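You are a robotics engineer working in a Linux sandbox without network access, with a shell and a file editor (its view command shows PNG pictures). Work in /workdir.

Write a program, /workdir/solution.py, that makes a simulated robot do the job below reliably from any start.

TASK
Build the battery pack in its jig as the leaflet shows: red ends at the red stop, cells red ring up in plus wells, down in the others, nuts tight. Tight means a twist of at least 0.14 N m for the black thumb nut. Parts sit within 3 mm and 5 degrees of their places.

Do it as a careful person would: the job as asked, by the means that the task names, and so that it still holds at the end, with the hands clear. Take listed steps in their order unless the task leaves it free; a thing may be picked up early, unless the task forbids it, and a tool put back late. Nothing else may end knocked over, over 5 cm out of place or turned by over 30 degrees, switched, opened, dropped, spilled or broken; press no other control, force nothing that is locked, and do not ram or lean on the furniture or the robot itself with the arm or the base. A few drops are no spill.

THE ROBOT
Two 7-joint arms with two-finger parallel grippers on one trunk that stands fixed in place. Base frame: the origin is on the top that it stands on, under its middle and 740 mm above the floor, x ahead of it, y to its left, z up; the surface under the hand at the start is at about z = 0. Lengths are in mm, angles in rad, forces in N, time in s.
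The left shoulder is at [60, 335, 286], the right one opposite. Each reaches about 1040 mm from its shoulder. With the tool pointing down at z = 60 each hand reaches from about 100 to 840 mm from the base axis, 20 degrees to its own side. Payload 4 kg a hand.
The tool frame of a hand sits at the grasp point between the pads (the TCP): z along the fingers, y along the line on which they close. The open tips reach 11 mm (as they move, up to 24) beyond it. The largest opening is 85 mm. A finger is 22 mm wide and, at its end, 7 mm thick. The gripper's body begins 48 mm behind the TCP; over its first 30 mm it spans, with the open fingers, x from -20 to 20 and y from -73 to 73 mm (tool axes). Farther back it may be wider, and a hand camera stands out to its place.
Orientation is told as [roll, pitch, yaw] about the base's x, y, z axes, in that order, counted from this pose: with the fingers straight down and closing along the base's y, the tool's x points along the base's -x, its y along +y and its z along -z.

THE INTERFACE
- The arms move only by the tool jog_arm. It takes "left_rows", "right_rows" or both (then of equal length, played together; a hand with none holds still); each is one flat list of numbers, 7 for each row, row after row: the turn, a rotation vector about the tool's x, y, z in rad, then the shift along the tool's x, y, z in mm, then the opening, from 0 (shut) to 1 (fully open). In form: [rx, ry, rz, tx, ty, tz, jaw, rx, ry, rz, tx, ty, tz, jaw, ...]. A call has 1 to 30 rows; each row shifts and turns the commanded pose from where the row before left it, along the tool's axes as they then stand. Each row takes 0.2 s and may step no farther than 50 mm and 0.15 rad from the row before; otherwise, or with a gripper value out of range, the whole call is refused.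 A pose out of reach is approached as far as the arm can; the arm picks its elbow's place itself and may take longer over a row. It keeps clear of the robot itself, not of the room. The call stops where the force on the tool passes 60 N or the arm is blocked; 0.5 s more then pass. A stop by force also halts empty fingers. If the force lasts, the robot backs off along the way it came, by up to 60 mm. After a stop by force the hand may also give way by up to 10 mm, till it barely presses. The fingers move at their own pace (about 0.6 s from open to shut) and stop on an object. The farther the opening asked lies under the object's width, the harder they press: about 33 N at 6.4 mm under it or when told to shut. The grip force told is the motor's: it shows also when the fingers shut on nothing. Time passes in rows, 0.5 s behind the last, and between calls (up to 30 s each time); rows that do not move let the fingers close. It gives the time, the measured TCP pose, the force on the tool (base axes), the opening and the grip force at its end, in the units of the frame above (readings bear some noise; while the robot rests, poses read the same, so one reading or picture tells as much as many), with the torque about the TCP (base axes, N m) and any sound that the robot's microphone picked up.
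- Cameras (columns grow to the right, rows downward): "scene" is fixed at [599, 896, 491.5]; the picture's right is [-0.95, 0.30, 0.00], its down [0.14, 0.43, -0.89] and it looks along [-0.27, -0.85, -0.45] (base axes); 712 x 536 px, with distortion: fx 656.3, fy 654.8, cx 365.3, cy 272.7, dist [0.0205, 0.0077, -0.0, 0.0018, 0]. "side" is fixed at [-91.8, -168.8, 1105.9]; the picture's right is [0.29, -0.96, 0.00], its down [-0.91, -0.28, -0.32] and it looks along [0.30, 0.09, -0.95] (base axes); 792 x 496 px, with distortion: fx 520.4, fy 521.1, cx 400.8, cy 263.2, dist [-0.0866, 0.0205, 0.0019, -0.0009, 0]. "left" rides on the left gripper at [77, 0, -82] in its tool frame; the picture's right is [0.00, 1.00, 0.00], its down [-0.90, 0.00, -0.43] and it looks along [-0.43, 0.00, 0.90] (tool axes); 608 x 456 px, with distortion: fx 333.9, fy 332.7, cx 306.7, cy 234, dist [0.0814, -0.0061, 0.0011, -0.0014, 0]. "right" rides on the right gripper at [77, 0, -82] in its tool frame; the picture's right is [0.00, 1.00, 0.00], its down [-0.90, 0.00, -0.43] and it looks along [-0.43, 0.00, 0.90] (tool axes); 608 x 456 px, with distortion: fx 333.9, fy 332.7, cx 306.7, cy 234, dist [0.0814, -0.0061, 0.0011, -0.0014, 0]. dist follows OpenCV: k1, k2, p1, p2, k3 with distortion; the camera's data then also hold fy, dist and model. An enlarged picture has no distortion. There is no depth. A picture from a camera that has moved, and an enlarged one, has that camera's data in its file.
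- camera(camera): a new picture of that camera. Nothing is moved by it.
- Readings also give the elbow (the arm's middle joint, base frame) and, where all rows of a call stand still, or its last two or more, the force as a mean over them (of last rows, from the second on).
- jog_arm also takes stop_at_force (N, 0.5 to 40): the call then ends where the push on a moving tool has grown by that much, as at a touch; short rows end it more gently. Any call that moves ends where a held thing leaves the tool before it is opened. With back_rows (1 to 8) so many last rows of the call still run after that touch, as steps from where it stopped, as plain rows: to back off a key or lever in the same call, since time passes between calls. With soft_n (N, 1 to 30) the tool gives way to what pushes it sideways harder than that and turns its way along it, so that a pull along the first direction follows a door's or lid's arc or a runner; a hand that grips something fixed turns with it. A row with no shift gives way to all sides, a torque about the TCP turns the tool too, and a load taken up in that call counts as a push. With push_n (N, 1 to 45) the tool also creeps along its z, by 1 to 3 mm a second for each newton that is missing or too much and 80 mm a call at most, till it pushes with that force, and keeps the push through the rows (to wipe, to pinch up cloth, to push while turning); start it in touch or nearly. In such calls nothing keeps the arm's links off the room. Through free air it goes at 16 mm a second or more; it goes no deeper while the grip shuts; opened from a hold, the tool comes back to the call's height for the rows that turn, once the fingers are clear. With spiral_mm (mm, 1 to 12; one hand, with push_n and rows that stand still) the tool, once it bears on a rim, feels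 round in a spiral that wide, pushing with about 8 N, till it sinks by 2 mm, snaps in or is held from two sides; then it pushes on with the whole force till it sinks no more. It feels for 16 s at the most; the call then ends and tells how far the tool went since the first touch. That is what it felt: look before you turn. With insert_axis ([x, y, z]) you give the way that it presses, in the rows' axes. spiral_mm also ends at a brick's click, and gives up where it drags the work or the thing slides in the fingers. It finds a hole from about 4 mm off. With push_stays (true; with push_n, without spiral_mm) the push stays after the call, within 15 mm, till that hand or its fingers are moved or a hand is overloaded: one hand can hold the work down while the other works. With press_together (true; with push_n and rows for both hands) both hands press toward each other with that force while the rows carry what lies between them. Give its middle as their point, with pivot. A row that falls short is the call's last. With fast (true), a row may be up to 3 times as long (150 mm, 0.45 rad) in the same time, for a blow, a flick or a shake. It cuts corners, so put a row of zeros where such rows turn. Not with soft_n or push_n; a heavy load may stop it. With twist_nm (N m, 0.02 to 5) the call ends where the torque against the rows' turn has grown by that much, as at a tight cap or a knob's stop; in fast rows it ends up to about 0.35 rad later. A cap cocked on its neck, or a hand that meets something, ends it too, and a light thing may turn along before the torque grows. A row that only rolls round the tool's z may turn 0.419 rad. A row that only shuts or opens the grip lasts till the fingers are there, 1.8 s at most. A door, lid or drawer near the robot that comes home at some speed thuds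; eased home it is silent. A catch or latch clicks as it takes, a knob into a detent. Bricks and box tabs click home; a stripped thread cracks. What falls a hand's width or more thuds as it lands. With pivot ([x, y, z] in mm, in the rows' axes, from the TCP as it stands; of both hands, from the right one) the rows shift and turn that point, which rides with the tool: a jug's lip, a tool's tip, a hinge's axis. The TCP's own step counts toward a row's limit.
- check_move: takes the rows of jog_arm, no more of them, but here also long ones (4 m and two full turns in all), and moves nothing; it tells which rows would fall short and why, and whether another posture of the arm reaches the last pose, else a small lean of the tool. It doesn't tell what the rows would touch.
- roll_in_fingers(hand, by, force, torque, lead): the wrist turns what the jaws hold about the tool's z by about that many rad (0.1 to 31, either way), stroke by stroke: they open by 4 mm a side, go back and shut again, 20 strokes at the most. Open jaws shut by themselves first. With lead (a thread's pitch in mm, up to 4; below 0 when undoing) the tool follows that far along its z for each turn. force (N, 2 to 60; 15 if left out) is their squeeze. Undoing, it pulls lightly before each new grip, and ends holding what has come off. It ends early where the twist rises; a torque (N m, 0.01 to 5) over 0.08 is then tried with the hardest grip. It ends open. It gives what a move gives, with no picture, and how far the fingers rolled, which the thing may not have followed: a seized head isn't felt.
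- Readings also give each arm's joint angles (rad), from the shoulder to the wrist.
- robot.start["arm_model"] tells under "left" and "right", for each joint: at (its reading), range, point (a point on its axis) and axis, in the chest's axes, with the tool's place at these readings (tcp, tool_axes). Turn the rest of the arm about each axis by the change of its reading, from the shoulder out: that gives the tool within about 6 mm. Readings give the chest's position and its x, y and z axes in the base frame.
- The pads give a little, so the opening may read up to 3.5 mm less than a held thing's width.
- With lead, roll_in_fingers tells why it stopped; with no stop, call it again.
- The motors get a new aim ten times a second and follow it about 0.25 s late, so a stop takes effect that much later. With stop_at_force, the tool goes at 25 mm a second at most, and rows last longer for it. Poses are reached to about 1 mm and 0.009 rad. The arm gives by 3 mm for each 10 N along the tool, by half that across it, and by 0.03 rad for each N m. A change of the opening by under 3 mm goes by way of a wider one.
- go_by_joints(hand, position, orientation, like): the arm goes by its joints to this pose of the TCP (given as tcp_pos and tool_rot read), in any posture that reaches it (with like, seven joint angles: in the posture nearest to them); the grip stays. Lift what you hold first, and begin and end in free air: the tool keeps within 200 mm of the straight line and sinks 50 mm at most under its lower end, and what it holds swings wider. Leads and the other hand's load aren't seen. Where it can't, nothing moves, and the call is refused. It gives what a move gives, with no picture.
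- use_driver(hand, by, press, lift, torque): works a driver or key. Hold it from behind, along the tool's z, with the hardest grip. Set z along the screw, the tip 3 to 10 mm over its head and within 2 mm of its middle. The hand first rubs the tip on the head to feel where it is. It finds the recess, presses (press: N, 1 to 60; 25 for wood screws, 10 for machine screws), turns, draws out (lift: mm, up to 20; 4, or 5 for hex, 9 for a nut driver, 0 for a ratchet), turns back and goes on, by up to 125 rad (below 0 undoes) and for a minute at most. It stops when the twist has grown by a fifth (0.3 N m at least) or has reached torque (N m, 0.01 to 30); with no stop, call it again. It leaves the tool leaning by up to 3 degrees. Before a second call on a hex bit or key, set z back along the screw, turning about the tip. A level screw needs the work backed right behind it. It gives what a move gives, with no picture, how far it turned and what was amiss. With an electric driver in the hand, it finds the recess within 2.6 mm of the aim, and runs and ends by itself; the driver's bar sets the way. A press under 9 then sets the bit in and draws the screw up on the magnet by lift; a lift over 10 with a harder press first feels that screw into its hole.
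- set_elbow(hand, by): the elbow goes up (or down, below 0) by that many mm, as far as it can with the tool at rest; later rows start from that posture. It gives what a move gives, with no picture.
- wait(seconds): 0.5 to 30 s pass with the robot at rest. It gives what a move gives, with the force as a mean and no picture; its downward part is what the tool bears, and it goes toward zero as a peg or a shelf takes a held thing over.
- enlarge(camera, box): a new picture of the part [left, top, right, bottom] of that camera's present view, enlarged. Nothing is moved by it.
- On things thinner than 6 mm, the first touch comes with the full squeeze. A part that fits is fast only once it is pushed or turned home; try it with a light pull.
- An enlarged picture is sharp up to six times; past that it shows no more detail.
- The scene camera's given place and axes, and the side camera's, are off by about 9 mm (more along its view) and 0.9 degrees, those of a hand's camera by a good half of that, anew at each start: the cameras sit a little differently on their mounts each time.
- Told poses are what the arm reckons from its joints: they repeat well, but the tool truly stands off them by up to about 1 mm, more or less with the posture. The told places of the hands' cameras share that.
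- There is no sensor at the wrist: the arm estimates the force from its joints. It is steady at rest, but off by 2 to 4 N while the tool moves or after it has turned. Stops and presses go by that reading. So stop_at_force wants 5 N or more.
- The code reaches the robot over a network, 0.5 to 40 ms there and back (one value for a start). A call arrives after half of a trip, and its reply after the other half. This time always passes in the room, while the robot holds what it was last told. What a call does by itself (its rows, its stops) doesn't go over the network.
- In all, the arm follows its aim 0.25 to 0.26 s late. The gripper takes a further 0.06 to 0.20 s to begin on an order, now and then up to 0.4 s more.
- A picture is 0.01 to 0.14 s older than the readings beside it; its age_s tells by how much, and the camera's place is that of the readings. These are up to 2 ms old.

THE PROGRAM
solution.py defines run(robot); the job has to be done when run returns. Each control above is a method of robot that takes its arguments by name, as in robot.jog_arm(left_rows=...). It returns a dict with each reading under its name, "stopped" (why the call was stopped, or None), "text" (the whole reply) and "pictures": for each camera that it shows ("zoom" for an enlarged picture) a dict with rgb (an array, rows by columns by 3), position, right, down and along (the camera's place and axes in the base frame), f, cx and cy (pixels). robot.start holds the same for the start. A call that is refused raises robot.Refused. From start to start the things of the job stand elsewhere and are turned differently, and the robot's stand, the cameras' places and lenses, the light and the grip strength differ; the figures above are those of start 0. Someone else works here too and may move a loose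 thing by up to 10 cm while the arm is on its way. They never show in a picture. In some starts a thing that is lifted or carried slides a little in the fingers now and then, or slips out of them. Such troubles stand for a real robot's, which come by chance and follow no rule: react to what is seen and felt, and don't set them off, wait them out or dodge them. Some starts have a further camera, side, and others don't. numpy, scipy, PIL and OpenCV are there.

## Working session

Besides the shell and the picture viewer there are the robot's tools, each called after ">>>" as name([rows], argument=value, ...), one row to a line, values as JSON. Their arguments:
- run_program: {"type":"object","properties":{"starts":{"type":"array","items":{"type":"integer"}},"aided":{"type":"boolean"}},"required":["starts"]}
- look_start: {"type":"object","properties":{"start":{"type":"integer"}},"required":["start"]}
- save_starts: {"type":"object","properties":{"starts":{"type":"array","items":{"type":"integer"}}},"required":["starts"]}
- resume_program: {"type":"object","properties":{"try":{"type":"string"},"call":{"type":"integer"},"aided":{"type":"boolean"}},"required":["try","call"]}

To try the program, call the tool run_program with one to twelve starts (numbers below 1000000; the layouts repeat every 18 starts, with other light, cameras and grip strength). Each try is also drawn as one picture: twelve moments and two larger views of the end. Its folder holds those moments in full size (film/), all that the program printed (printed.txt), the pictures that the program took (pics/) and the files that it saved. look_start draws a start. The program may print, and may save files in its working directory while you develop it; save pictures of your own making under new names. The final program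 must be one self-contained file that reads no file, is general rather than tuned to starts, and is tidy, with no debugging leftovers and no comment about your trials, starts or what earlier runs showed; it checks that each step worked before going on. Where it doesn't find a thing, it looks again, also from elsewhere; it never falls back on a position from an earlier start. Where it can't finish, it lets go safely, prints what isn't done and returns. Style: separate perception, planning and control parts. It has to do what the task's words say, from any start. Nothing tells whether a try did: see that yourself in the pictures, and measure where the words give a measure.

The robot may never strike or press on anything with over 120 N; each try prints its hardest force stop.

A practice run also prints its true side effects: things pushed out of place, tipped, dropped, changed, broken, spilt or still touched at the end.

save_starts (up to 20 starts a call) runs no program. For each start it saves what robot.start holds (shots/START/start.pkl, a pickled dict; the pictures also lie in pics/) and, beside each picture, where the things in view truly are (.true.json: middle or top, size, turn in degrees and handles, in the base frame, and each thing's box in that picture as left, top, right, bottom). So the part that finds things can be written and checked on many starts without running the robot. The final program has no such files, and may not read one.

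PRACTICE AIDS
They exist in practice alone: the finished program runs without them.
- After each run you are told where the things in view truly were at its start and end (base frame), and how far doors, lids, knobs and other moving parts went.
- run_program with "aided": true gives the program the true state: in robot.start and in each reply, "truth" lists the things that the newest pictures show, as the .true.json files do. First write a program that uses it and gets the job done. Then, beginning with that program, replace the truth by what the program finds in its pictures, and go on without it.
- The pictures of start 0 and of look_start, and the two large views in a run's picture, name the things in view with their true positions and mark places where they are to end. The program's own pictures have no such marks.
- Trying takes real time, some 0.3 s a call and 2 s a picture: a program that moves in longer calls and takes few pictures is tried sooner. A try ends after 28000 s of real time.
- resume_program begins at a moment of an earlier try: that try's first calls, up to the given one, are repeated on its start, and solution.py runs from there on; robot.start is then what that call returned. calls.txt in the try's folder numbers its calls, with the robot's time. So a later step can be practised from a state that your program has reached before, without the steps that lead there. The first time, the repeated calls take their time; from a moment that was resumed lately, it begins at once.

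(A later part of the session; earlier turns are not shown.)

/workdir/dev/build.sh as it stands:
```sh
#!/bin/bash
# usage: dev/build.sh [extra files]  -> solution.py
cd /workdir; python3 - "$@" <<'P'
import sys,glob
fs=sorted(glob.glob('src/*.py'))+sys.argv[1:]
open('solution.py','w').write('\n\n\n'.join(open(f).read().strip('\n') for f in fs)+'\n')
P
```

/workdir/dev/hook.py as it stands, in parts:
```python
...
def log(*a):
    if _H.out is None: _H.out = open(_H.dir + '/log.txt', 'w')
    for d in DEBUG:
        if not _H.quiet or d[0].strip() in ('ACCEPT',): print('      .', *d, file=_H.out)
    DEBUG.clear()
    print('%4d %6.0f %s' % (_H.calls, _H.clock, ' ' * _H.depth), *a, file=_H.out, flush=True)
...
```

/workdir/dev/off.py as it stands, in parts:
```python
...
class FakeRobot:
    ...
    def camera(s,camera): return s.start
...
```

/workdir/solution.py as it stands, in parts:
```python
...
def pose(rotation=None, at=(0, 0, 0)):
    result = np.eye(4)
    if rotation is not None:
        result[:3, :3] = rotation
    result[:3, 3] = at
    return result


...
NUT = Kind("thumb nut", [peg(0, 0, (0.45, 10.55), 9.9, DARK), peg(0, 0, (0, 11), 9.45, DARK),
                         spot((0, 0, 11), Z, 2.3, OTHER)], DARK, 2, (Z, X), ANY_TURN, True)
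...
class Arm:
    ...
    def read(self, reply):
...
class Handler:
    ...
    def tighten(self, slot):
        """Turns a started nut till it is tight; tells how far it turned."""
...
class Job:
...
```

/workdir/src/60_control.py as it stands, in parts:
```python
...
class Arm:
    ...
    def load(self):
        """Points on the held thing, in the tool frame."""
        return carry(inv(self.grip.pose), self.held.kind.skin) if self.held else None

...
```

```bash
cd /workdir && ls runs/018* -d && python3 dev/odd.py 018_start21 | cut -c1-260 | head -70; grep -h "EXP" runs/018*/log.txt | cut -c1-600
```

```text
runs/018_start21
runs/018_start22
== 018_start21
      find case:r >
91 158  height over seat 6.8 [-0.2 0.6 0.7] 
      cell:l
121 183 (check_target) fit sup 0.61/129 [ 0.4 0.1 0.1 1.4 -4.6 92.8] cam [-0. -0. -0.1 0. -0.1 -0. ] 
      > cell:l > cell:l
207 278 (check_again) fit sup 0.29/137 [ 0.2 0.1 0. 0.4 -1.3 18.7] cam [ 0. -0. -0. -0.1 0. 0. ] 
      > cell^83:r H > cell:l H > cell^90:l H
394 564  SETBACK the right arm was stopped in row 9 (right hand): the force on the tool changed by as much as was asked (hand on the other arm)  | hand_over left[261.  21. 217.]/51 op37
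      H
406 578  SETBACK the right arm was stopped in row 9 (right hand): the force on the tool changed by as much as was asked (hand on the other arm)  | hand_over left[261.  21. 210.]/63 op37
      H
419 596  SETBACK the right arm was stopped in row 9 (right hand): the force on the tool changed by as much as was asked (hand on the other arm)  | hand_over left[271.  18. 210.]/63 op37
      H
435 630  SETBACK the right arm was stopped in row 10 (right hand): the force on the tool changed by as much as was asked (hand on the other arm)  | hand_over left[262.  18. 226.]/45 op37
      DOWN cell^90:l H > frame:r > link:r > link:l > link:l/45 DOWN link:r > board:l > cover:l > nut:r >
853 1166  height over seat 3.5 [-0.9 0. 1.3] 
855 1229  ! roll_in_fingers None {'fingers rolled': 14.992} 
      nut:r/15 DOWN nut:r >
925 1312  height over seat 3.5 [-1.5 -0.7 0.6] 
927 1373  ! roll_in_fingers None {'fingers rolled': 14.992} 
      T
946 1457  ! roll_in_fingers None {'fingers rolled': 16.406} 
947 1518  ! roll_in_fingers the twist at the wrist rose to the torque asked for {'fingers rolled': 8.779} 
954 1524 (sight_seat) -> 25.185  
      T
966 1612  ! roll_in_fingers None {'fingers rolled': 9.669} 
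967 1637  ! roll_in_fingers the twist at the wrist rose to the torque asked for {'fingers rolled': 1.257} 
974 1643 (sight_seat) -> 10.926  
      T
985 1664  ! roll_in_fingers the twist at the wrist rose to the torque asked for {'fingers rolled': 0.035} 
992 1670 (sight_seat) -> 0.035  
      T
1003 1690  ! roll_in_fingers the twist at the wrist rose to the torque asked for {'fingers rolled': 0.017} 
1004 1701  ! roll_in_fingers the twist at the wrist rose to the torque asked for {'fingers rolled': 0.0} 
1005 1712  ! roll_in_fingers the twist at the wrist rose to the torque asked for {'fingers rolled': 0.035} 
1006 1723  ! roll_in_fingers the twist at the wrist rose to the torque asked for {'fingers rolled': 0.017} 
1007 1734  ! roll_in_fingers the twist at the wrist rose to the torque asked for {'fingers rolled': 0.017} 
1008 1746  ! roll_in_fingers the twist at the wrist rose to the torque asked for {'fingers rolled': 0.035} 
1009 1774  ! roll_in_fingers None {'fingers rolled': 3.002} 
1016 1780 (sight_seat) -> 3.002  
1019 1788  END [] cpu 176 
1003   1690      EXP torque 0.1 (0.017, True) clock: 1690.0 left_tcp_pos: [360.1, 173.5, 137.2] left_tool_rot: [0.002, 0.0, 1.532] left_force: [0.1, -1.9, 0.2] left_mean force: [-0.32, -1.52, 0.4] left_moment: [0.35, -0.09, -0.11] left_gripper_width: 28.5 left_gripper_force: 0.0 left_joint angles: [0.424, 0.326, -0.065, 2.105, 0.031, 0.714, 1.1] left_elbow: [185.0, 279.0, 685.3] right_tcp_pos: [370.2, -442.7, 400.4] right_tool_rot: [-0.005, -
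1004   1701      EXP torque 0.14 (0.0, True) 
1005   1712      EXP torque 0.2 (0.035, True) 
1006   1723      EXP torque 0.25 (0.017, True) 
1007   1734      EXP torque 0.3 (0.017, True) 
1008   1746      EXP torque 0.35 (0.035, True) 
1009   1774      EXP torque 0.4 (3.002, False) clock: 1774.2 left_tcp_pos: [360.7, 173.9, 137.3] left_tool_rot: [0.004, 0.0, 0.537] left_force: [-1.2, -0.2, -0.6] left_mean force: [-0.61, -0.01, -0.12] left_moment: [-0.04, -0.15, -0.13] left_gripper_width: 29.1 left_gripper_force: 0.1 left_joint angles: [-0.291, 0.576, -1.087, 2.079, 0.668, 0.894, 1.424] left_elbow: [273.0, 403.0, 642.0] right_tcp_pos: [370.2, -442.7, 400.4] right_tool_rot: [-
 885   1551      EXP torque 0.1 (0.0, True) clock: 1551.3 left_tcp_pos: [359.6, 104.1, 136.7] left_tool_rot: [0.004, 0.007, 1.573] left_force: [-1.0, 1.4, -0.3] left_mean force: [-1.04, 1.48, -0.34] left_moment: [-0.35, -0.1, -0.02] left_gripper_width: 29.1 left_gripper_force: 0.1 left_joint angles: [0.597, 0.391, -0.051, 1.997, 0.016, 0.754, 0.915] left_elbow: [195.0, 244.1, 674.9] right_tcp_pos: [385.1, -386.5, 400.4] right_tool_rot: [0.0
 886   1562      EXP torque 0.14 (0.017, True) 
 887   1573      EXP torque 0.2 (0.035, True) 
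 888   1587      EXP torque 0.25 (0.628, True) 
 889   1621      EXP torque 0.3 (2.653, True) 
 890   1640      EXP torque 0.35 (3.002, False) 
```

```bash
cd /workdir && rm -f dev/torq && python3 - <<'P'
import pickle
for run,lo,hi in (('018_start21',946,1010),('018_start22',820,891)):
    f=open(f'runs/{run}/calls.pkl','rb')
    while True:
        try: n,name,k,r=pickle.load(f)
        except EOFError: break
        if name=='roll_in_fingers' and lo<=n<=hi:
            s=k['hand']
            print(n,{q:v for q,v in k.items() if q!='hand'},s,r.get('stopped'),r.get('fingers rolled'),r[s+'_tcp_pos'],[ (q,v) for q,v in r.items() if not q.startswith(('left','right','chest')) and q not in('pictures','text','stopped','clock','fingers rolled')])
P
python3 dev/odd.py 018_start22 | cut -c1-220 | head -40; ls runs/018_start21 | grep -v -E '^(o0|o1|ck)'
```

```text
946 {'by': 30.0, 'force': 15, 'torque': 0.2, 'lead': 0.7} right None 16.406 [359.8, 173.7, 137.5] [('strokes', 6)]
947 {'by': 30.0, 'force': 15, 'torque': 0.2, 'lead': 0.7} right the twist at the wrist rose to the torque asked for 8.779 [360.2, 173.0, 136.5] [('strokes', 6)]
966 {'by': 30.0, 'force': 15, 'torque': 0.2, 'lead': 0.7} left None 9.669 [360.3, 5.8, 138.5] [('strokes', 8)]
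967 {'by': 30.0, 'force': 15, 'torque': 0.2, 'lead': 0.7} left the twist at the wrist rose to the torque asked for 1.257 [359.2, 5.0, 138.8] [('strokes', 3)]
985 {'by': 30.0, 'force': 15, 'torque': 0.2, 'lead': 0.7} left the twist at the wrist rose to the torque asked for 0.035 [360.4, 173.8, 137.0] [('strokes', 2)]
1003 {'by': 3.0, 'force': 15, 'torque': 0.1, 'lead': 0.7} left the twist at the wrist rose to the torque asked for 0.017 [360.1, 173.5, 137.2] [('strokes', 2)]
1004 {'by': 3.0, 'force': 15, 'torque': 0.14, 'lead': 0.7} left the twist at the wrist rose to the torque asked for 0.0 [359.7, 173.2, 137.2] [('strokes', 2)]
1005 {'by': 3.0, 'force': 15, 'torque': 0.2, 'lead': 0.7} left the twist at the wrist rose to the torque asked for 0.035 [359.9, 173.2, 137.1] [('strokes', 2)]
1006 {'by': 3.0, 'force': 15, 'torque': 0.25, 'lead': 0.7} left the twist at the wrist rose to the torque asked for 0.017 [360.1, 173.1, 136.9] [('strokes', 2)]
1007 {'by': 3.0, 'force': 15, 'torque': 0.3, 'lead': 0.7} left the twist at the wrist rose to the torque asked for 0.017 [360.3, 173.1, 136.9] [('strokes', 2)]
1008 {'by': 3.0, 'force': 15, 'torque': 0.35, 'lead': 0.7} left the twist at the wrist rose to the torque asked for 0.035 [360.6, 173.4, 136.8] [('strokes', 2)]
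1009 {'by': 3.0, 'force': 15, 'torque': 0.4, 'lead': 0.7} left None 3.002 [360.7, 173.9, 137.3] [('strokes', 4)]
831 {'by': 30.0, 'force': 15, 'torque': 0.2, 'lead': 0.7} left None 15.533 [359.6, 105.2, 141.2] [('strokes', 6)]
832 {'by': 30.0, 'force': 15, 'torque': 0.2, 'lead': 0.7} left the twist at the wrist rose to the torque asked for 9.652 [359.6, 105.3, 141.2] [('strokes', 6)]
850 {'by': 30.0, 'force': 15, 'torque': 0.2, 'lead': 0.7} left it turns too hard, or the strokes slip, at about 0.16 N m 8.901 [360.1, 273.2, 140.1] [('strokes', 9)]
851 {'by': 30.0, 'force': 15, 'torque': 0.2, 'lead': 0.7} left the twist at the wrist rose to the torque asked for 2.985 [360.9, 272.7, 140.6] [('strokes', 4)]
867 {'by': 30.0, 'force': 15, 'torque': 0.2, 'lead': 0.7} left the twist at the wrist rose to the torque asked for 0.017 [359.8, 104.9, 137.1] [('strokes', 2)]
885 {'by': 3.0, 'force': 15, 'torque': 0.1, 'lead': 0.7} left the twist at the wrist rose to the torque asked for 0.0 [359.6, 104.1, 136.7] [('strokes', 2)]
886 {'by': 3.0, 'force': 15, 'torque': 0.14, 'lead': 0.7} left the twist at the wrist rose to the torque asked for 0.017 [359.7, 104.7, 136.6] [('strokes', 2)]
887 {'by': 3.0, 'force': 15, 'torque': 0.2, 'lead': 0.7} left the twist at the wrist rose to the torque asked for 0.035 [359.7, 104.6, 136.6] [('strokes', 2)]
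888 {'by': 3.0, 'force': 15, 'torque': 0.25, 'lead': 0.7} left the twist at the wrist rose to the torque asked for 0.628 [359.6, 105.3, 136.7] [('strokes', 2)]
889 {'by': 3.0, 'force': 15, 'torque': 0.3, 'lead': 0.7} left the twist at the wrist rose to the torque asked for 2.653 [359.6, 105.6, 137.4] [('strokes', 5)]
890 {'by': 3.0, 'force': 15, 'torque': 0.35, 'lead': 0.7} left None 3.002 [359.6, 105.6, 138.4] [('strokes', 3)]
== 018_start22
      find case:r > cell:l > cell:l > cell:l > cell^90:l
229 332 (check_target) fit sup 0.59/106 [ 0. -0.1 0.1 0.2 0. 0.7] cam [-0. 0. -0.1 -0.2 -0. 0. ] 
      H > cell^90:l H > cell:l H > frame:r > link:l > link:l
495 707  SETBACK the cell link has to be taken in another way | pick < fetch | pick cell link@[599.3 483.3   6.3]^0 left[599. 483.  30.]/0 op56
      link:r/15 > link:l/9 DOWN link:l > board:l > cover:r >
699 974 (sight_seat) -> [ 0.3 -0.6 1.6 7.7 -1. -0.6]  
      nut:r >
733 1016  height over seat 3.5 [1. 0.8 2.4] 
735 1078  ! roll_in_fingers None {'fingers rolled': 14.992} 
      nut:l/15 DOWN nut:l >
807 1165  height over seat 3.8 [-1.5 -0.4 -0.3] 
809 1227  ! roll_in_fingers None {'fingers rolled': 14.992} 
      T
831 1315  ! roll_in_fingers None {'fingers rolled': 15.533} 
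832 1377  ! roll_in_fingers the twist at the wrist rose to the torque asked for {'fingers rolled': 9.652} 
839 1383 (sight_seat) -> 25.185  
      T
850 1471  ! roll_in_fingers it turns too hard, or the strokes slip, at about 0.16 N m {'fingers rolled': 8.901} 
851 1498  ! roll_in_fingers the twist at the wrist rose to the torque asked for {'fingers rolled': 2.985} 
857 1503 (sight_seat) -> 11.886  
      T
867 1526  ! roll_in_fingers the twist at the wrist rose to the torque asked for {'fingers rolled': 0.017} 
874 1531 (sight_seat) -> 0.017  
      T
885 1551  ! roll_in_fingers the twist at the wrist rose to the torque asked for {'fingers rolled': 0.0} 
886 1562  ! roll_in_fingers the twist at the wrist rose to the torque asked for {'fingers rolled': 0.017} 
887 1573  ! roll_in_fingers the twist at the wrist rose to the torque asked for {'fingers rolled': 0.035} 
888 1587  ! roll_in_fingers the twist at the wrist rose to the torque asked for {'fingers rolled': 0.628} 
889 1621  ! roll_in_fingers the twist at the wrist rose to the torque asked for {'fingers rolled': 2.653} 
890 1640  ! roll_in_fingers None {'fingers rolled': 3.002} 
897 1646 (sight_seat) -> 3.002  
899 1654  END [] cpu 177 
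calls.pkl
calls.txt
film
film.png
log.txt
pics
printed.txt
solution.py
```

View /workdir/runs/018_start21/film.png

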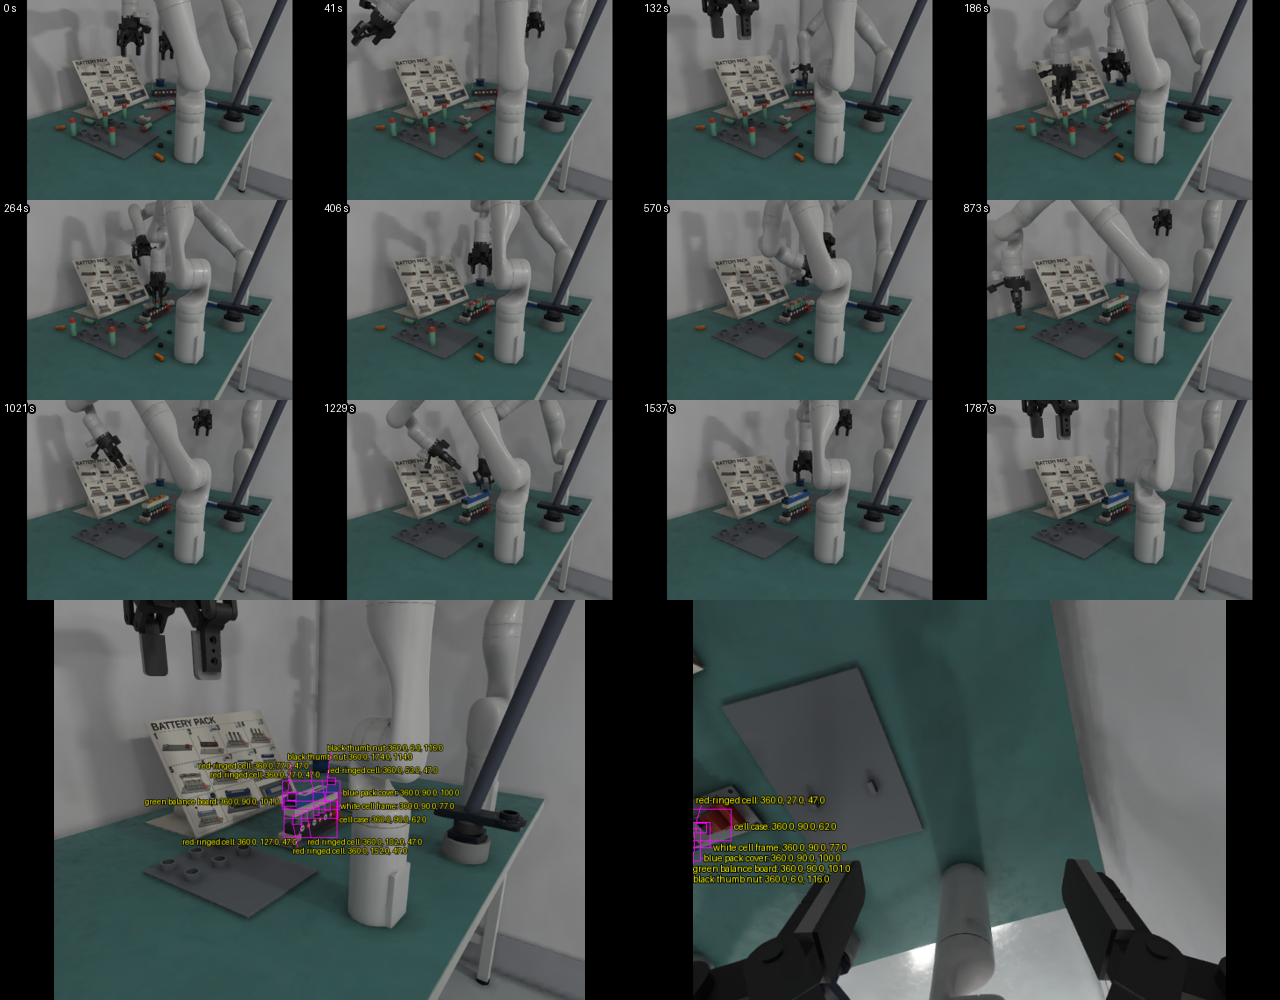

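```bash
cd /workdir && grep -H "roll_in\|^.\{12,14\}tighten\|height over seat 3\.\|insert.*nut" runs/01[45]_*/log.txt | cut -c1-200 | sed 's/runs.//; s/.log.txt//' | head -70; cat src/60_control.py
```

```text
015_start0: 697    945  insert right[359. -92. 137.]/2 op28 the nut at the red end
015_start0: 716   1034     ! roll_in_fingers None {'fingers rolled': 14.992}
015_start0: 740   1059  insert right[359.  77. 139.]/3 op28 the nut at the white end
015_start0: 760   1156     ! roll_in_fingers None {'fingers rolled': 14.992}
015_start0: 768   1165  tighten the nut at the white end
015_start0: 780   1242     ! roll_in_fingers None {'fingers rolled': 16.755}
015_start0: 781   1282     ! roll_in_fingers the twist at the wrist rose to the torque asked for {'fingers rolled': 5.864}
015_start0: 788   1291  tighten the nut at the red end
015_start0: 801   1376     ! roll_in_fingers None {'fingers rolled': 15.359}
015_start0: 802   1437     ! roll_in_fingers the twist at the wrist rose to the torque asked for {'fingers rolled': 6.301}
015_start0: 812   1450  tighten the nut at the white end
015_start0: 826   1481     ! roll_in_fingers the twist at the wrist rose to the torque asked for {'fingers rolled': 0.209}
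015_start2: 681    917  insert right[360. -94. 140.]/2 op28 the nut at the red end
015_start2: 699   1004     ! roll_in_fingers None {'fingers rolled': 14.992}
015_start2: 854   1173  insert left[361.  72. 137.]/1 op28 the nut at the white end
015_start2: 873   1256     ! roll_in_fingers None {'fingers rolled': 14.992}
015_start2: 881   1266  tighten the nut at the white end
015_start2: 893   1345     ! roll_in_fingers None {'fingers rolled': 15.533}
015_start2: 894   1395     ! roll_in_fingers the twist at the wrist rose to the torque asked for {'fingers rolled': 7.645}
015_start2: 901   1402  tighten the nut at the red end
015_start2: 912   1473     ! roll_in_fingers None {'fingers rolled': 15.359}
015_start2: 913   1513     ! roll_in_fingers the twist at the wrist rose to the torque asked for {'fingers rolled': 4.66}
015_start2: 923   1526  tighten the nut at the white end
015_start2: 940   1570     ! roll_in_fingers the twist at the wrist rose to the torque asked for {'fingers rolled': 0.785}
015_start2: 947   1576  tighten the nut at the red end
015_start2: 957   1601     ! roll_in_fingers the twist at the wrist rose to the torque asked for {'fingers rolled': 0.96}
015_start2: 963   1606  tighten the nut at the white end
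015_start2: 977   1639     ! roll_in_fingers the twist at the wrist rose to the torque asked for {'fingers rolled': 0.663}
015_start2: 987   1652  tighten the nut at the red end
015_start2: 997   1674     ! roll_in_fingers the twist at the wrist rose to the torque asked for {'fingers rolled': 0.035}
# =============================================================================
# Control: the arms and their cameras
# =============================================================================

class Setback(Exception):
    """A step did not work out, and may be tried again after a new look."""


class Slipped(Setback):
    """What a hand held has left it."""


class Arm:
    def __init__(self, robot, side):
        self.robot, self.side = robot, side
        start = robot.start
        chest = pose(np.transpose(start["chest axes"]), start["chest position"])
        self.chain = Chain(start["arm_model"][side], chest)
        self.tones, self.mount = [], np.eye(4)
        self.held, self.grip, self.moves = None, None, 0
        self.read(start)
        self.jaw, self.home, self.settled = min(1.0, self.opening / FULL_OPENING), self.joints, True

    def read(self, reply):
        def value(name):
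            return np.array(reply[f"{self.side}_{name}"], float)

        self.pose = pose(Rotation.from_euler("xyz", value("tool_rot")).as_matrix() @ DOWN, value("tcp_pos"))
        self.joints, self.force, self.opening = value("joint angles"), value("force"), float(value("gripper_width"))
        self.stopped = reply.get("stopped")
        self.short = any("out of reach" in key for key in reply)
        self.reply = reply

    def after(self, reply):
        self.read(reply)
        self.moves, self.settled = self.moves + 1, False
        if self.held and not self.fits(self.grip):
            raise Slipped(f"the {self.held.kind.name} slipped from the {self.side} hand")
        return reply

    def load(self):
        """Points on the held thing, in the tool frame."""
        return carry(inv(self.grip.pose), self.held.kind.skin) if self.held else None

    def solids(self):
        return placed(self.pose, hand_solids(self.opening)) + self.chain.solids(self.joints, 0)[-3:]

    def cargo(self):
        return placed(self.part_pose, self.held.kind.solids) if self.held else []

    def ground(self):
        """Points over which the room is surely free: under the arm, and round its shoulder."""
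        elbow, wrist, tool = self.chain.forward(self.joints)
        rings = ((self.chain.shoulder, 125), (self.chain.shoulder * [1, 0, 1] - 200 * X, 100), (elbow, 70),
                 (wrist, 90), (tool[:3, 3], 125))
        return np.array([middle + radius * ray_of(k * PI / 6) for middle, radius in rings for k in range(12)])

    def parked(self):
        return self.chain.solids(self.home, FULL_OPENING)

    def fits(self, grip):
        """Whether the shut fingers stand as far apart as that grip wants."""
        return -6.0 < self.opening - grip.width < 3.5

    @property
    def at_home(self):
        return np.abs(self.joints - self.home).max() < 0.1

    @property
    def part_pose(self):
        return self.pose @ inv(self.grip.pose)

    @property
    def likely_part_pose(self):
        """Where the held part would be if the pads lay flat on it."""
        return self.pose @ inv(self.held.kind.squared(self.grip))

    # ---- moving ----

    def rows(self, rows, **options):
        flat = [float(number) for row in rows for number in (*row, self.jaw)]
        return self.after(self.robot.jog_arm(**{f"{self.side}_rows": flat}, **options))

    def jog(self, goal, step=35.0, **options):
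        """Goes straight to a pose; tells whether it got there without a stop."""
        change = between(self.pose, goal)
        count = max(1, math.ceil(max(norm(change[:3]) / step, norm(change[3:]) / 0.12)))
        hops = [inv(a) @ b for a, b in itertools.pairwise(moved(self.pose, change * k / count) for k in range(count + 1))]
        for first in range(0, count, 30):
            self.rows([np.r_[vector_of(hop), hop[:3, 3]] for hop in hops[first:first + 30]], **options)
            if self.stopped or self.short:
                return False
        return True

    def move(self, goal, step=35.0, **options):
        if not self.jog(goal, step, **options):
            raise Setback(f"the {self.side} arm " + (f"was {self.stopped}" if self.stopped else "fell short"))

    def set_opening(self, opening):
        jaw = float(np.clip(opening / FULL_OPENING, 0, 1))
        if abs(jaw - self.jaw) > 0.005:
            self.jaw = jaw
            self.rows([np.zeros(6)])

    def swing_to(self, joints, depth=0):
        """Goes to a posture along the straight line in joint angles, in hops that keep close to their chords."""
        tools = self.chain.forward(np.linspace(self.joints, joints, 9))[2]
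        places = tools[:, :3, 3]
        bulge = np.linalg.norm(places - np.linspace(places[0], places[-1], 9), axis=1).max()
        sag = min(places[0, 2], places[-1, 2]) - places[:, 2].min()
        if (bulge < 150 and sag < 35) or depth > 2:
            try:
                self.after(self.robot.go_by_joints(
                    hand=self.side, position=places[-1].tolist(), like=np.asarray(joints).tolist(),
                    orientation=Rotation.from_matrix(tools[-1, :3, :3] @ DOWN).as_euler("xyz").tolist()))
                return not self.stopped
            except self.robot.Refused:
                if depth > 2:
                    return all(self.jog(tool) for tool in tools[2::2])
        return self.swing_to((self.joints + joints) / 2, depth + 1) and self.swing_to(joints, depth + 1)

    def feel_down(self, radius):
        """Feels round for the way down."""
        self.rows([np.zeros(6)] * 2, push_n=10, spiral_mm=radius, insert_axis=(-self.pose[2, :3]).tolist())

    def roll(self, by, torque):
        """Turns a nut in the fingers; tells how far, and whether the twist rose to the torque."""
        reply = self.after(self.robot.roll_in_fingers(hand=self.side, by=by, force=15, torque=torque,
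                                                      lead=math.copysign(THREAD_PITCH, by)))
        self.jaw = self.opening / FULL_OPENING
        return abs(float(reply.get("fingers rolled", 0))), "torque" in (self.stopped or "")

    def settle(self):
        if not self.settled:
            self.after(self.robot.wait(seconds=0.5))
            self.settled = True

    # ---- looking ----

    def picture(self, box=None):
        """A view of the whole field of the hand's camera, or of a part of it."""
        self.settle()
        edges = [int(edge) for edge in ((0, 0, *CAMERA_SIZE) if box is None else box)]
        shot = self.robot.enlarge(camera=self.side, box=edges)["pictures"]["zoom"]
        if box is None and len(self.tones) < 9 and (tone := table_tone(shot["rgb"])) is not None:
            self.tones.append(tone)
        view = View(shot, np.median(self.tones or [TABLE_RGB], axis=0), self.mount, (self.side, self.moves))
        self.pose = view.told @ inv(CAMERA)
        return view

    def close_up(self, points, rim=8.0):
        """An enlarged view around points, or None where they are out of sight."""
        local = carry(inv(self.pose @ CAMERA @ self.mount), points)
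        depths = np.maximum(local[:, 2:], 30)
        pixels = local[:, :2] / depths * CAMERA_FOCAL + CAMERA_SIZE / 2
        low = np.maximum((pixels - rim * CAMERA_FOCAL / depths).min(0) - 6, 0)
        high = np.minimum((pixels + rim * CAMERA_FOCAL / depths).max(0) + 6, CAMERA_SIZE)
        if (high - low).min() < 20:
            return None
        half = CAMERA_SIZE / 2 * max(0.17, ((high - low) / CAMERA_SIZE).max())
        middle = np.clip((low + high) / 2, half, CAMERA_SIZE - half)
        return self.picture(np.r_[middle - half, middle + half])
```

```bash
cd /workdir && ls runs/018_start21 | grep ck | tail -12 | tr '\n' ' '; echo; sed -n '/^ 8[2-9][0-9]\|^ 9[0-6][0-9]/p' runs/018_start21/log.txt | cut -c1-190 | grep -v "^ *\." | tail -75; ls shots/0/pics | head; python3 -c "
import json;d=json.load(open([f for f in __import__('glob').glob('shots/0/pics/*scene*.true.json')][0]));print([t for t in (d if isinstance(d,list) else d['things']) if 'nut' in str(t)][:1])"
```

```text
o0799_check_grip.jpg o0824_check_target.jpg o0827_check_again.jpg o0836_check_grip.jpg o0840_check_grip.jpg o0868_check_target.jpg o0871_check_again.jpg o0880_check_grip.jpg o0897_check_target.jpg o0900_check_again.jpg o0909_check_grip.jpg o0913_check_grip.jpg 
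 846   1157      fit sup 1.00/143 [ 0.  -0.  -0.1  1.2 -1.7  0. ] sup 0.93/765 [ 0.5  0.   1.6 -1.5  0.1 -1.6] cam [ 0.5  0.7  1.   2.   1.  -0. ]
 847   1160   sight_slot right left the nut at the red end
 851   1161      fit sup 0.94/140 [ 0.1  0.8  0.9  6.  -2.8  0. ] sup 0.92/759 [ 0.1  0.3  2.4 -2.5  0.8 -0.9] cam [ 0.5  0.7  1.6  1.9  0.3 -1.2]
 852   1163   lower right the nut at the red end False
 853   1166      ! jog_arm stopped in row 10 (right hand): the force on the tool changed by as much as was asked; the commanded pose now lies on the row's line, as far along as the tool got 
 853   1166      height over seat 3.5 [-0.9  0.   1.3]
 855   1229     ! roll_in_fingers None {'fingers rolled': 14.992}
 860   1234   check_seat right,left the nut at the red end
 860   1234    sight_seat right,left the nut at the red end
 863   1235       fit sup 0.91/127 [-0.3 -1.3 -1.5 -1.9 -5.3  0. ] sup 0.92/637 [-0.2 -0.6  1.2  0.9  0.5 -4. ] cam [ 0.2  1.  -0.1 -0.3  1.2  2.4]
 863   1235       -> [ 0.4  0.3  2.3  5.  -5.3  4.1] 
 863   1235  pick thumb nut@[169.5 333.2   5.4]^0 right[171. 333.  29.]/15 op42
 865   1244   check_target right thumb nut@[169.5 333.2   5.4]^0
 868   1245      fit sup 0.83/85 [ -0.4   0.4  -0.   37.3  33.9 -19.3] cam [ 0. -0.  0.  0.  0.  0.]
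 868   1245      -> thumb nut@[169.3 333.1   5.6]^3
 869   1247   check_again right thumb nut@[169.3 333.1   5.6]^3 
 871   1248      fit sup 0.80/182 [ 0.3  0.   0.2 18.2 -2.2 27.7] cam [-0.1 -0.1 -0.  -0.1  0.1  0.1]
 871   1248      -> thumb nut@[170.3 332.7   6.8]^0
 875   1254      shut 20.0 of 20.0
 878   1257   check_grip right
 880   1258      fit sup 1.00/96 [ 0.6 -0.   0.5 -7.3  3.2  0. ] cam [-0. -0. -0. -0.  0.  0.]
 880   1258  set_down right[480.  60.  27.]/15 op34
 886   1271     ! jog_arm stopped in row 11 (right hand): the force on the tool changed by as much as was asked; the commanded pose now lies on the row's line, as far along as the tool got {
 893   1277  pick thumb nut@[479.1  58.8   5.4]^0 right[479.  59.  27.]/0 op42
 894   1279   check_target right thumb nut@[479.1  58.8   5.4]^0
 897   1280      fit sup 0.91/94 [-0.  -0.   0.1 -0.1  0.1 49.1] cam [ 0.   0.  -0.1  0.1 -0.1 -0. ]
 897   1280      -> thumb nut@[479.   58.6   5.5]^0
 898   1282   check_again right thumb nut@[479.   58.6   5.5]^0 
 900   1283      fit sup 0.85/192 [-0.   0.1  0.1 -0.4  0.  -3.2] cam [ 0.   0.  -0.   0.1 -0.  -0. ]
 900   1283      -> thumb nut@[479.   58.6   5.5]^0
 904   1289      shut 19.5 of 20.0
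 907   1292   check_grip right
 909   1293      fit sup 1.00/76 [ 0.4  1.2  1.9  1.8 -4.1 -0. ] cam [ 0. -0. -0. -0. -0.  0.]
 909   1293  insert right[361. 174. 136.]/0 op28 the nut at the white end
 910   1295   post_observer right[361. 174. 136.]/0 op28 the nut at the white end
 911   1298      -> left 
 911   1298   check_grip right
 913   1299      fit sup 0.99/75 [ 0.3  0.3  0.3 -4.3 -1.2  0. ] cam [-0.  0. -0.  0.  0. -0.]
 914   1300   sight_slot right left the nut at the white end
 919   1302      fit sup 0.97/152 [ 0.   0.  -0.1  4.2 -4.3 -0. ] sup 0.85/816 [-0.4 -0.8  1.9  1.5  1.5 -5.2] cam [ 0.1  0.4  0.2  0.1 -0.1 -0.2]
 920   1306   sight_slot right left the nut at the white end
 924   1307      fit sup 0.96/150 [-0.  -0.1 -0.2  3.3 -1.1 -0. ] sup 0.85/774 [-0.1  0.2  1.6 -0.2  2.3  0.6] cam [ 0.8  0.6  0.8  2.2  1.4 -0.9]
 924   1307   lower right the nut at the white end False
 925   1312      ! jog_arm stopped in row 10 (right hand): the force on the tool changed by as much as was asked; the commanded pose now lies on the row's line, as far along as the tool got 
 925   1312      height over seat 3.5 [-1.5 -0.7  0.6]
 927   1373     ! roll_in_fingers None {'fingers rolled': 14.992}
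 932   1378   check_seat right,left the nut at the white end
 932   1378    sight_seat right,left the nut at the white end
 935   1379       fit sup 0.95/131 [-0.1 -0.2 -0.5  3.6  1.2  0. ] sup 0.89/948 [ 0.4 -0.3  1.1 -0.8 -2.   3.9] cam [0.4 0.6 0.4 2.  0.5 0.3]
 935   1379       -> [-0.   0.3  2.3 -5.5  4.1 -3.9] 
 935   1379  tighten the nut at the white end
 936   1388   check_seat right the nut at the white end
 936   1388    sight_seat right the nut at the white end
 938   1389       fit sup 0.86/56 [ 0.1  0.2 -0.   8.  -4.2  0. ] sup 0.88/186 [ 0.3  0.   1.6  0.1 -1.3  3.3] cam [-0.  -0.  -0.2  0.4  0.4 -0.1]
 938   1389       -> [-0.2  0.4  2.2  0.5  7.8 -3.3] 
 940   1391   sight_nut right thumb nut@[360.7 174.4 118.5]^0
 942   1392      fit sup 0.85/92 [-0.  -0.1  0.2  1.3  0.8 -0. ] cam [ 0.  0. -0.  0. -0.  0.]
 942   1392      -> [360.7 174.3 113.3] 
 946   1457     ! roll_in_fingers None {'fingers rolled': 16.406}
 947   1518     ! roll_in_fingers the twist at the wrist rose to the torque asked for {'fingers rolled': 8.779}
 952   1523   check_seat right the nut at the white end
 952   1523    sight_seat right the nut at the white end
 954   1524       fit sup 0.86/56 [-0.5 -0.9 -0.1 -3.9 -9.6 -0. ] sup 0.91/97 [-0.3 -0.3  1.5  0.1 -0.1  2.4] cam [ 0.   0.  -0.1  0.2 -0.  -0. ]
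 954   1524       -> [ 0.6  0.3 -0.   7.2 -4.1 -2.4] 
 954   1524     -> 25.185 
 954   1524  tighten the nut at the red end
 956   1537   check_seat left the nut at the red end
 956   1537    sight_seat left the nut at the red end
 958   1538       fit sup 0.85/55 [ -0.1  -1.6  -0.2 -12.6  -9.    0.1] sup 0.89/185 [-0.4 -1.1  2.6 -0.9 -2.3  2.5] cam [ 0.   0.1 -0.2 -0.1  0.5 -0.1]
 958   1538       -> [  0.6   0.5   1.1   4.5 -11.9  -2.5] 
 960   1541   sight_nut left thumb nut@[359.8   6.4 118.5]^0
 962   1542      fit sup 0.83/90 [-0.1 -1.3 -0.  -1.5 -1.9  0. ] cam [ 0.  0.  0.  0.  0. -0.]
 962   1542      -> [359.7   5.  113.1] 
 966   1612     ! roll_in_fingers None {'fingers rolled': 9.669}
 967   1637     ! roll_in_fingers the twist at the wrist rose to the torque asked for {'fingers rolled': 1.257}
000_left.json
000_left.png
000_left.true.json
000_right.json
000_right.png
000_right.true.json
000_scene.json
000_scene.png
000_scene.true.json
000_side.json
[{'name': 'black thumb nut', 'centre': [140.0, 175.0, 6.0], 'size': [20.0, 20.0, 11.0], 'yaw': -28.0, 'tilt': 0, 'foot_top_z': [0.0, 11.0], 'box': [511, 318, 526, 332]}]
```

```bash
cd /workdir && ls runs/018_start21/ck0[89]* | tr '\n' ' '; cat > dev/exp5.py <<'P'
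def truth_line(arm):
    out = {}
    for cam in ('scene', arm.side):
        r = arm.robot.camera(camera=cam)
        T = r.get('truth'); T = T if isinstance(T, list) else [t for v in T.values() for t in v] if isinstance(T, dict) else []
        for t in T:
            if isinstance(t, dict) and any(k in t.get('name', '') for k in ('nut', 'cover', 'board')):
                out[t['name'][-5:] + str(round(t['centre'][1], -1))] = (t['centre'][2], t.get('yaw'), t.get('tilt'), t.get('foot_top_z'), {k: v for k, v in t.items() if k not in ('name','centre','size','yaw','tilt','foot_top_z','box')} or '')
        if len(out) >= 4: break
    return str(out)
_roll5 = Arm.roll
def roll5(a, by, t):
    total = 0
    log('   EXP before', truth_line(a))
    for torque in (0.06, 0.1, 0.14, 0.2):
        for _ in range(8):
            r = _roll5(a, 5.0, torque); total += r[0]
            log('   EXP', torque, r, 'total %.3f' % total, a.stopped, a.pose[2, 3].round(1), truth_line(a))
            if a.stopped: break
    return total, True
Arm.roll = roll5
def run5(s):
    nuts = [slot for slot in s.slots if slot.kind is NUT]
    for slot in nuts + nuts[:1]: s.handler.tighten(slot)
Job.run = run5
P
echo /workdir/runs/018_start21/ck0935.pkl > dev/resume; dev/build.sh dev/hook.py dev/exp5.py; python3 -c "import ast;ast.parse(open('solution.py').read())"; tail -3 runs/018_start21/calls.txt | cut -c1-200; sed -n 933,937p runs/018_start21/calls.txt | cut -c1-150
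```

```text
runs/018_start21/ck0818.pkl runs/018_start21/ck0836.pkl runs/018_start21/ck0863.pkl runs/018_start21/ck0880.pkl runs/018_start21/ck0893.pkl runs/018_start21/ck0909.pkl runs/018_start21/ck0935.pkl runs/018_start21/ck0954.pkl runs/018_start21/ck0974.pkl 1011 1783.5 s go_by_joints
1012 1786.5 s go_by_joints
1013 1787.5 s go_by_joints
933 1390.5 s go_by_joints
934 1391.2 s jog_arm
935 1392.2 s wait
936 1392.2 s enlarge
937 1393.4 s jog_arm
```

```bash
cd /workdir && sed -n 921,934p runs/018_start21/calls.txt | cut -c1-150; grep -c REFUSED runs/018_start21/log.txt; grep REFUSED runs/018_start21/log.txt | cut -c1-200
```

```text
921 1373.4 s roll_in_fingers
922 1374.1 s jog_arm
923 1375.2 s jog_arm
924 1375.9 s jog_arm
925 1376.6 s jog_arm
926 1377.7 s jog_arm
927 1378.7 s wait
928 1378.7 s enlarge
929 1378.7 s enlarge
930 1388.0 s go_by_joints
931 1389.0 s wait
932 1389.0 s enlarge
933 1390.5 s go_by_joints
934 1391.2 s jog_arm
6
 489    709   REFUSED go_by_joints it found no way there; nothing moved
 491    712   REFUSED go_by_joints it found no way there; nothing moved
 656    912   REFUSED go_by_joints it found no way there; nothing moved
 658    917   REFUSED go_by_joints it found no way there; nothing moved
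 660    918   REFUSED go_by_joints it found no way there; nothing moved
 662    919   REFUSED go_by_joints it found no way there; nothing moved
```

>>> resume_program(try="018_start21", call=929, aided=true)

```text
start 21: the program ran to its end; ended at 1821 s after 96 calls; force stops 0; side effects: none; picture: runs/019_start21/film.png
truly, at the start (base frame, mm): cell case middle [518.0, -243.0, 59.0], turned -145.0 degrees; white cell frame middle [431.0, -40.0, 13.0], turned 56.0 degrees; green balance board middle [325.0, -202.0, 23.0], turned 85.0 degrees; blue pack cover middle [183.0, -227.0, 15.0], turned -5.0 degrees; red-ringed cell middle [312.0, 434.0, 41.0], turned 177.0 degrees; red-ringed cell middle [446.0, 345.0, 41.0], turned -138.0 degrees; red-ringed cell middle [298.0, 250.0, 15.0], turned -141.0 degrees; red-ringed cell middle [493.0, 467.0, 41.0], turned -124.0 degrees; red-ringed cell middle [551.0, 349.0, 10.0], turned 91.0 degrees; red-ringed cell middle [462.0, 210.0, 35.0], turned -163.0 degrees; orange cell link middle [596.0, 459.0, 7.0], turned -120.0 degrees; orange cell link middle [128.0, 404.0, 7.0], turned 165.0 degrees; orange cell link middle [113.0, 127.0, 7.0], turned 135.0 degrees; black thumb nut middle [170.0, 333.0, 6.0], turned -32.0 degrees; black thumb nut middle [201.0, 218.0, 6.0], turned 14.0 degrees; pack parts holder middle [359.0, -205.0, 9.0], turned -95.0 degrees
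truly, at the end (base frame, mm): cell case middle [360.0, 90.0, 62.0], turned -90.0 degrees; white cell frame middle [360.0, 90.0, 77.0], turned 90.0 degrees; green balance board middle [360.0, 90.0, 101.0], turned -90.0 degrees; blue pack cover middle [360.0, 90.0, 99.0], turned 90.0 degrees; red-ringed cell middle [360.0, 102.0, 47.0], turned -47.0 degrees; red-ringed cell middle [360.0, 27.0, 47.0], turned 118.0 degrees; red-ringed cell middle [360.0, 53.0, 47.0], turned -168.0 degrees; red-ringed cell middle [360.0, 127.0, 47.0], turned 148.0 degrees; red-ringed cell middle [360.0, 152.0, 47.0], turned 146.0 degrees; red-ringed cell middle [360.0, 77.0, 47.0], turned 168.0 degrees; orange cell link middle [360.0, 90.0, 89.0], turned 90.0 degrees; orange cell link middle [360.0, 140.0, 89.0], turned 90.0 degrees; orange cell link middle [360.0, 40.0, 89.0], turned 90.0 degrees; black thumb nut middle [360.0, 174.0, 115.0], turned 123.0 degrees; black thumb nut middle [360.0, 6.0, 115.0], turned 136.0 degrees
UNDONE ['tightening the nut at the red end', 'tightening the nut at the white end'] clock 1820.6
```

```bash
cd /workdir; grep "EXP\|tighten" runs/019_start21/log.txt | sed "s/, ''//g; s/the twist at the wrist/TW/" | cut -c1-330
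```

```text
 935      0  tighten the nut at the red end
 947   1396      EXP before {'board90.0': (101.0, -90.0, 0, [96.0, 105.0]), 'cover90.0': (99.0, 90.0, 0, [89.0, 109.0]), 'b nut170.0': (117.0, -73.0, 0, [112.0, 123.0]), 'b nut10.0': (117.0, -79.0, 0, [112.0, 123.0])}
 949   1416      EXP 0.06 (4.992, False) total 4.992 None 139.2 {'board90.0': (101.0, -90.0, 0, [96.0, 105.0]), 'cover90.0': (99.0, 90.0, 0, [89.0, 109.0]), 'b nut170.0': (117.0, -73.0, 0, [112.0, 123.0]), 'b nut10.0': (116.0, 5.0, 0, [111.0, 122.0])}
 951   1446      EXP 0.06 (4.992, False) total 9.984 None 139.0 {'board90.0': (101.0, -90.0, 0, [96.0, 105.0]), 'cover90.0': (99.0, 90.0, 0, [89.0, 109.0]), 'b nut170.0': (117.0, -73.0, 0, [112.0, 123.0]), 'b nut10.0': (116.0, 79.0, 0, [110.0, 121.0])}
 953   1466      EXP 0.06 (4.992, False) total 14.976 None 138.6 {'board90.0': (101.0, -90.0, 0, [96.0, 105.0]), 'cover90.0': (99.0, 90.0, 0, [89.0, 109.0]), 'b nut170.0': (117.0, -73.0, 0, [112.0, 123.0]), 'b nut10.0': (115.0, 153.0, 0, [110.0, 121.0])}
 955   1496      EXP 0.06 (4.992, False) total 19.968 None 137.7 {'board90.0': (101.0, -90.0, 0, [96.0, 106.0]), 'cover90.0': (100.0, 90.0, 0, [89.0, 110.0]), 'b nut170.0': (117.0, -73.0, 0, [112.0, 123.0]), 'b nut10.0': (115.0, -132.0, 0, [109.0, 120.0])}
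 957   1511      EXP 0.06 (0.977, True) total 20.945 TW rose to the torque asked for 137.9 {'board90.0': (102.0, -90.0, 1, [96.0, 108.0]), 'cover90.0': (100.0, 90.0, 1, [89.0, 112.0]), 'b nut170.0': (117.0, -73.0, 0, [112.0, 123.0]), 'b nut10.0': (115.0, 174.0, 0, [109.0, 120.0])}
 959   1523      EXP 0.1 (0.192, True) total 21.137 TW rose to the torque asked for 137.7 {'board90.0': (102.0, -90.0, 1, [96.0, 108.0]), 'cover90.0': (100.0, 90.0, 1, [89.0, 112.0]), 'b nut170.0': (117.0, -73.0, 0, [112.0, 123.0]), 'b nut10.0': (115.0, 158.0, 0, [109.0, 120.0])}
 961   1534      EXP 0.14 (0.035, True) total 21.172 TW rose to the torque asked for 137.5 {'board90.0': (102.0, -90.0, 1, [96.0, 108.0]), 'cover90.0': (100.0, 90.0, 1, [89.0, 112.0]), 'b nut170.0': (117.0, -73.0, 0, [112.0, 123.0]), 'b nut10.0': (115.0, 148.0, 0, [109.0, 120.0])}
 963   1546      EXP 0.2 (0.035, True) total 21.207 TW rose to the torque asked for 137.3 {'board90.0': (102.0, -90.0, 1, [96.0, 108.0]), 'cover90.0': (100.0, 90.0, 1, [89.0, 112.0]), 'b nut170.0': (117.0, -73.0, 0, [112.0, 123.0]), 'b nut10.0': (115.0, 135.0, 0, [109.0, 120.0])}
 970   1552  tighten the nut at the white end
 983   1572      EXP before {'board90.0': (102.0, -90.0, 1, [96.0, 108.0]), 'cover90.0': (100.0, 90.0, 1, [89.0, 112.0]), 'b nut170.0': (117.0, -73.0, 0, [112.0, 123.0]), 'b nut10.0': (115.0, 135.0, 0, [109.0, 120.0])}
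 985   1602      EXP 0.06 (4.992, False) total 4.992 None 139.6 {'board90.0': (102.0, -90.0, 1, [96.0, 107.0]), 'cover90.0': (100.0, 90.0, 1, [89.0, 111.0]), 'b nut170.0': (117.0, -3.0, 0, [111.0, 122.0]), 'b nut10.0': (115.0, 136.0, 0, [109.0, 120.0])}
 987   1636      EXP 0.06 (4.992, False) total 9.984 None 138.7 {'board90.0': (101.0, -90.0, 0, [96.0, 107.0]), 'cover90.0': (100.0, 90.0, 0, [89.0, 111.0]), 'b nut170.0': (116.0, 72.0, 0, [111.0, 122.0]), 'b nut10.0': (115.0, 136.0, 0, [109.0, 120.0])}
 989   1658      EXP 0.06 (4.992, False) total 14.976 None 138.1 {'board90.0': (101.0, -90.0, 0, [96.0, 106.0]), 'cover90.0': (100.0, 90.0, 0, [89.0, 110.0]), 'b nut170.0': (116.0, 147.0, 0, [110.0, 121.0]), 'b nut10.0': (115.0, 136.0, 0, [109.0, 120.0])}
 991   1691      EXP 0.06 (3.473, True) total 18.449 TW rose to the torque asked for 138.4 {'board90.0': (101.0, -90.0, 0, [96.0, 106.0]), 'cover90.0': (99.0, 90.0, 0, [89.0, 110.0]), 'b nut170.0': (115.0, -59.0, 0, [110.0, 121.0]), 'b nut10.0': (115.0, 136.0, 0, [109.0, 120.0])}
 993   1718      EXP 0.1 (1.972, True) total 20.421 TW rose to the torque asked for 138.2 {'board90.0': (101.0, -90.0, 0, [96.0, 105.0]), 'cover90.0': (99.0, 90.0, 0, [89.0, 109.0]), 'b nut170.0': (115.0, 175.0, 0, [109.0, 120.0]), 'b nut10.0': (115.0, 136.0, 0, [109.0, 120.0])}
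 995   1731      EXP 0.14 (0.314, True) total 20.735 TW rose to the torque asked for 138.1 {'board90.0': (101.0, -90.0, 0, [96.0, 105.0]), 'cover90.0': (99.0, 90.0, 0, [89.0, 109.0]), 'b nut170.0': (115.0, 148.0, 0, [109.0, 120.0]), 'b nut10.0': (115.0, 136.0, 0, [109.0, 120.0])}
 997   1744      EXP 0.2 (0.297, True) total 21.032 TW rose to the torque asked for 137.8 {'board90.0': (101.0, -90.0, 0, [96.0, 105.0]), 'cover90.0': (99.0, 90.0, 0, [89.0, 109.0]), 'b nut170.0': (115.0, 123.0, 0, [109.0, 120.0]), 'b nut10.0': (115.0, 136.0, 0, [109.0, 120.0])}
1004   1750  tighten the nut at the red end
1015   1765      EXP before {'board90.0': (101.0, -90.0, 0, [96.0, 105.0]), 'cover90.0': (99.0, 90.0, 0, [89.0, 109.0]), 'b nut170.0': (115.0, 123.0, 0, [109.0, 120.0]), 'b nut10.0': (115.0, 136.0, 0, [109.0, 120.0])}
1017   1776      EXP 0.06 (0.0, True) total 0.000 TW rose to the torque asked for 137.1 {'board90.0': (101.0, -90.0, 0, [96.0, 105.0]), 'cover90.0': (99.0, 90.0, 0, [89.0, 109.0]), 'b nut170.0': (115.0, 123.0, 0, [109.0, 120.0]), 'b nut10.0': (115.0, 136.0, 0, [109.0, 120.0])}
1019   1787      EXP 0.1 (0.0, True) total 0.000 TW rose to the torque asked for 136.9 {'board90.0': (101.0, -90.0, 0, [96.0, 105.0]), 'cover90.0': (99.0, 90.0, 0, [89.0, 109.0]), 'b nut170.0': (115.0, 123.0, 0, [109.0, 120.0]), 'b nut10.0': (115.0, 136.0, 0, [109.0, 120.0])}
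1021   1798      EXP 0.14 (0.035, True) total 0.035 TW rose to the torque asked for 136.9 {'board90.0': (101.0, -90.0, 0, [96.0, 105.0]), 'cover90.0': (99.0, 90.0, 0, [89.0, 109.0]), 'b nut170.0': (115.0, 123.0, 0, [109.0, 120.0]), 'b nut10.0': (115.0, 137.0, 0, [109.0, 120.0])}
1023   1810      EXP 0.2 (0.297, True) total 0.332 TW rose to the torque asked for 136.7 {'board90.0': (101.0, -90.0, 0, [96.0, 105.0]), 'cover90.0': (99.0, 90.0, 0, [89.0, 109.0]), 'b nut170.0': (115.0, 123.0, 0, [109.0, 120.0]), 'b nut10.0': (115.0, 136.0, 0, [109.0, 120.0])}
1031   1821  END ['tightening the nut at the red end', 'tightening the nut at the white end'] cpu 8
```

```bash
cd /workdir && sed -i 's/for slot in nuts + nuts\[:1\]:/for slot in nuts[::-1] + nuts[1:]:/' dev/exp5.py && dev/build.sh dev/hook.py dev/exp5.py
```

```text
(no output)
```

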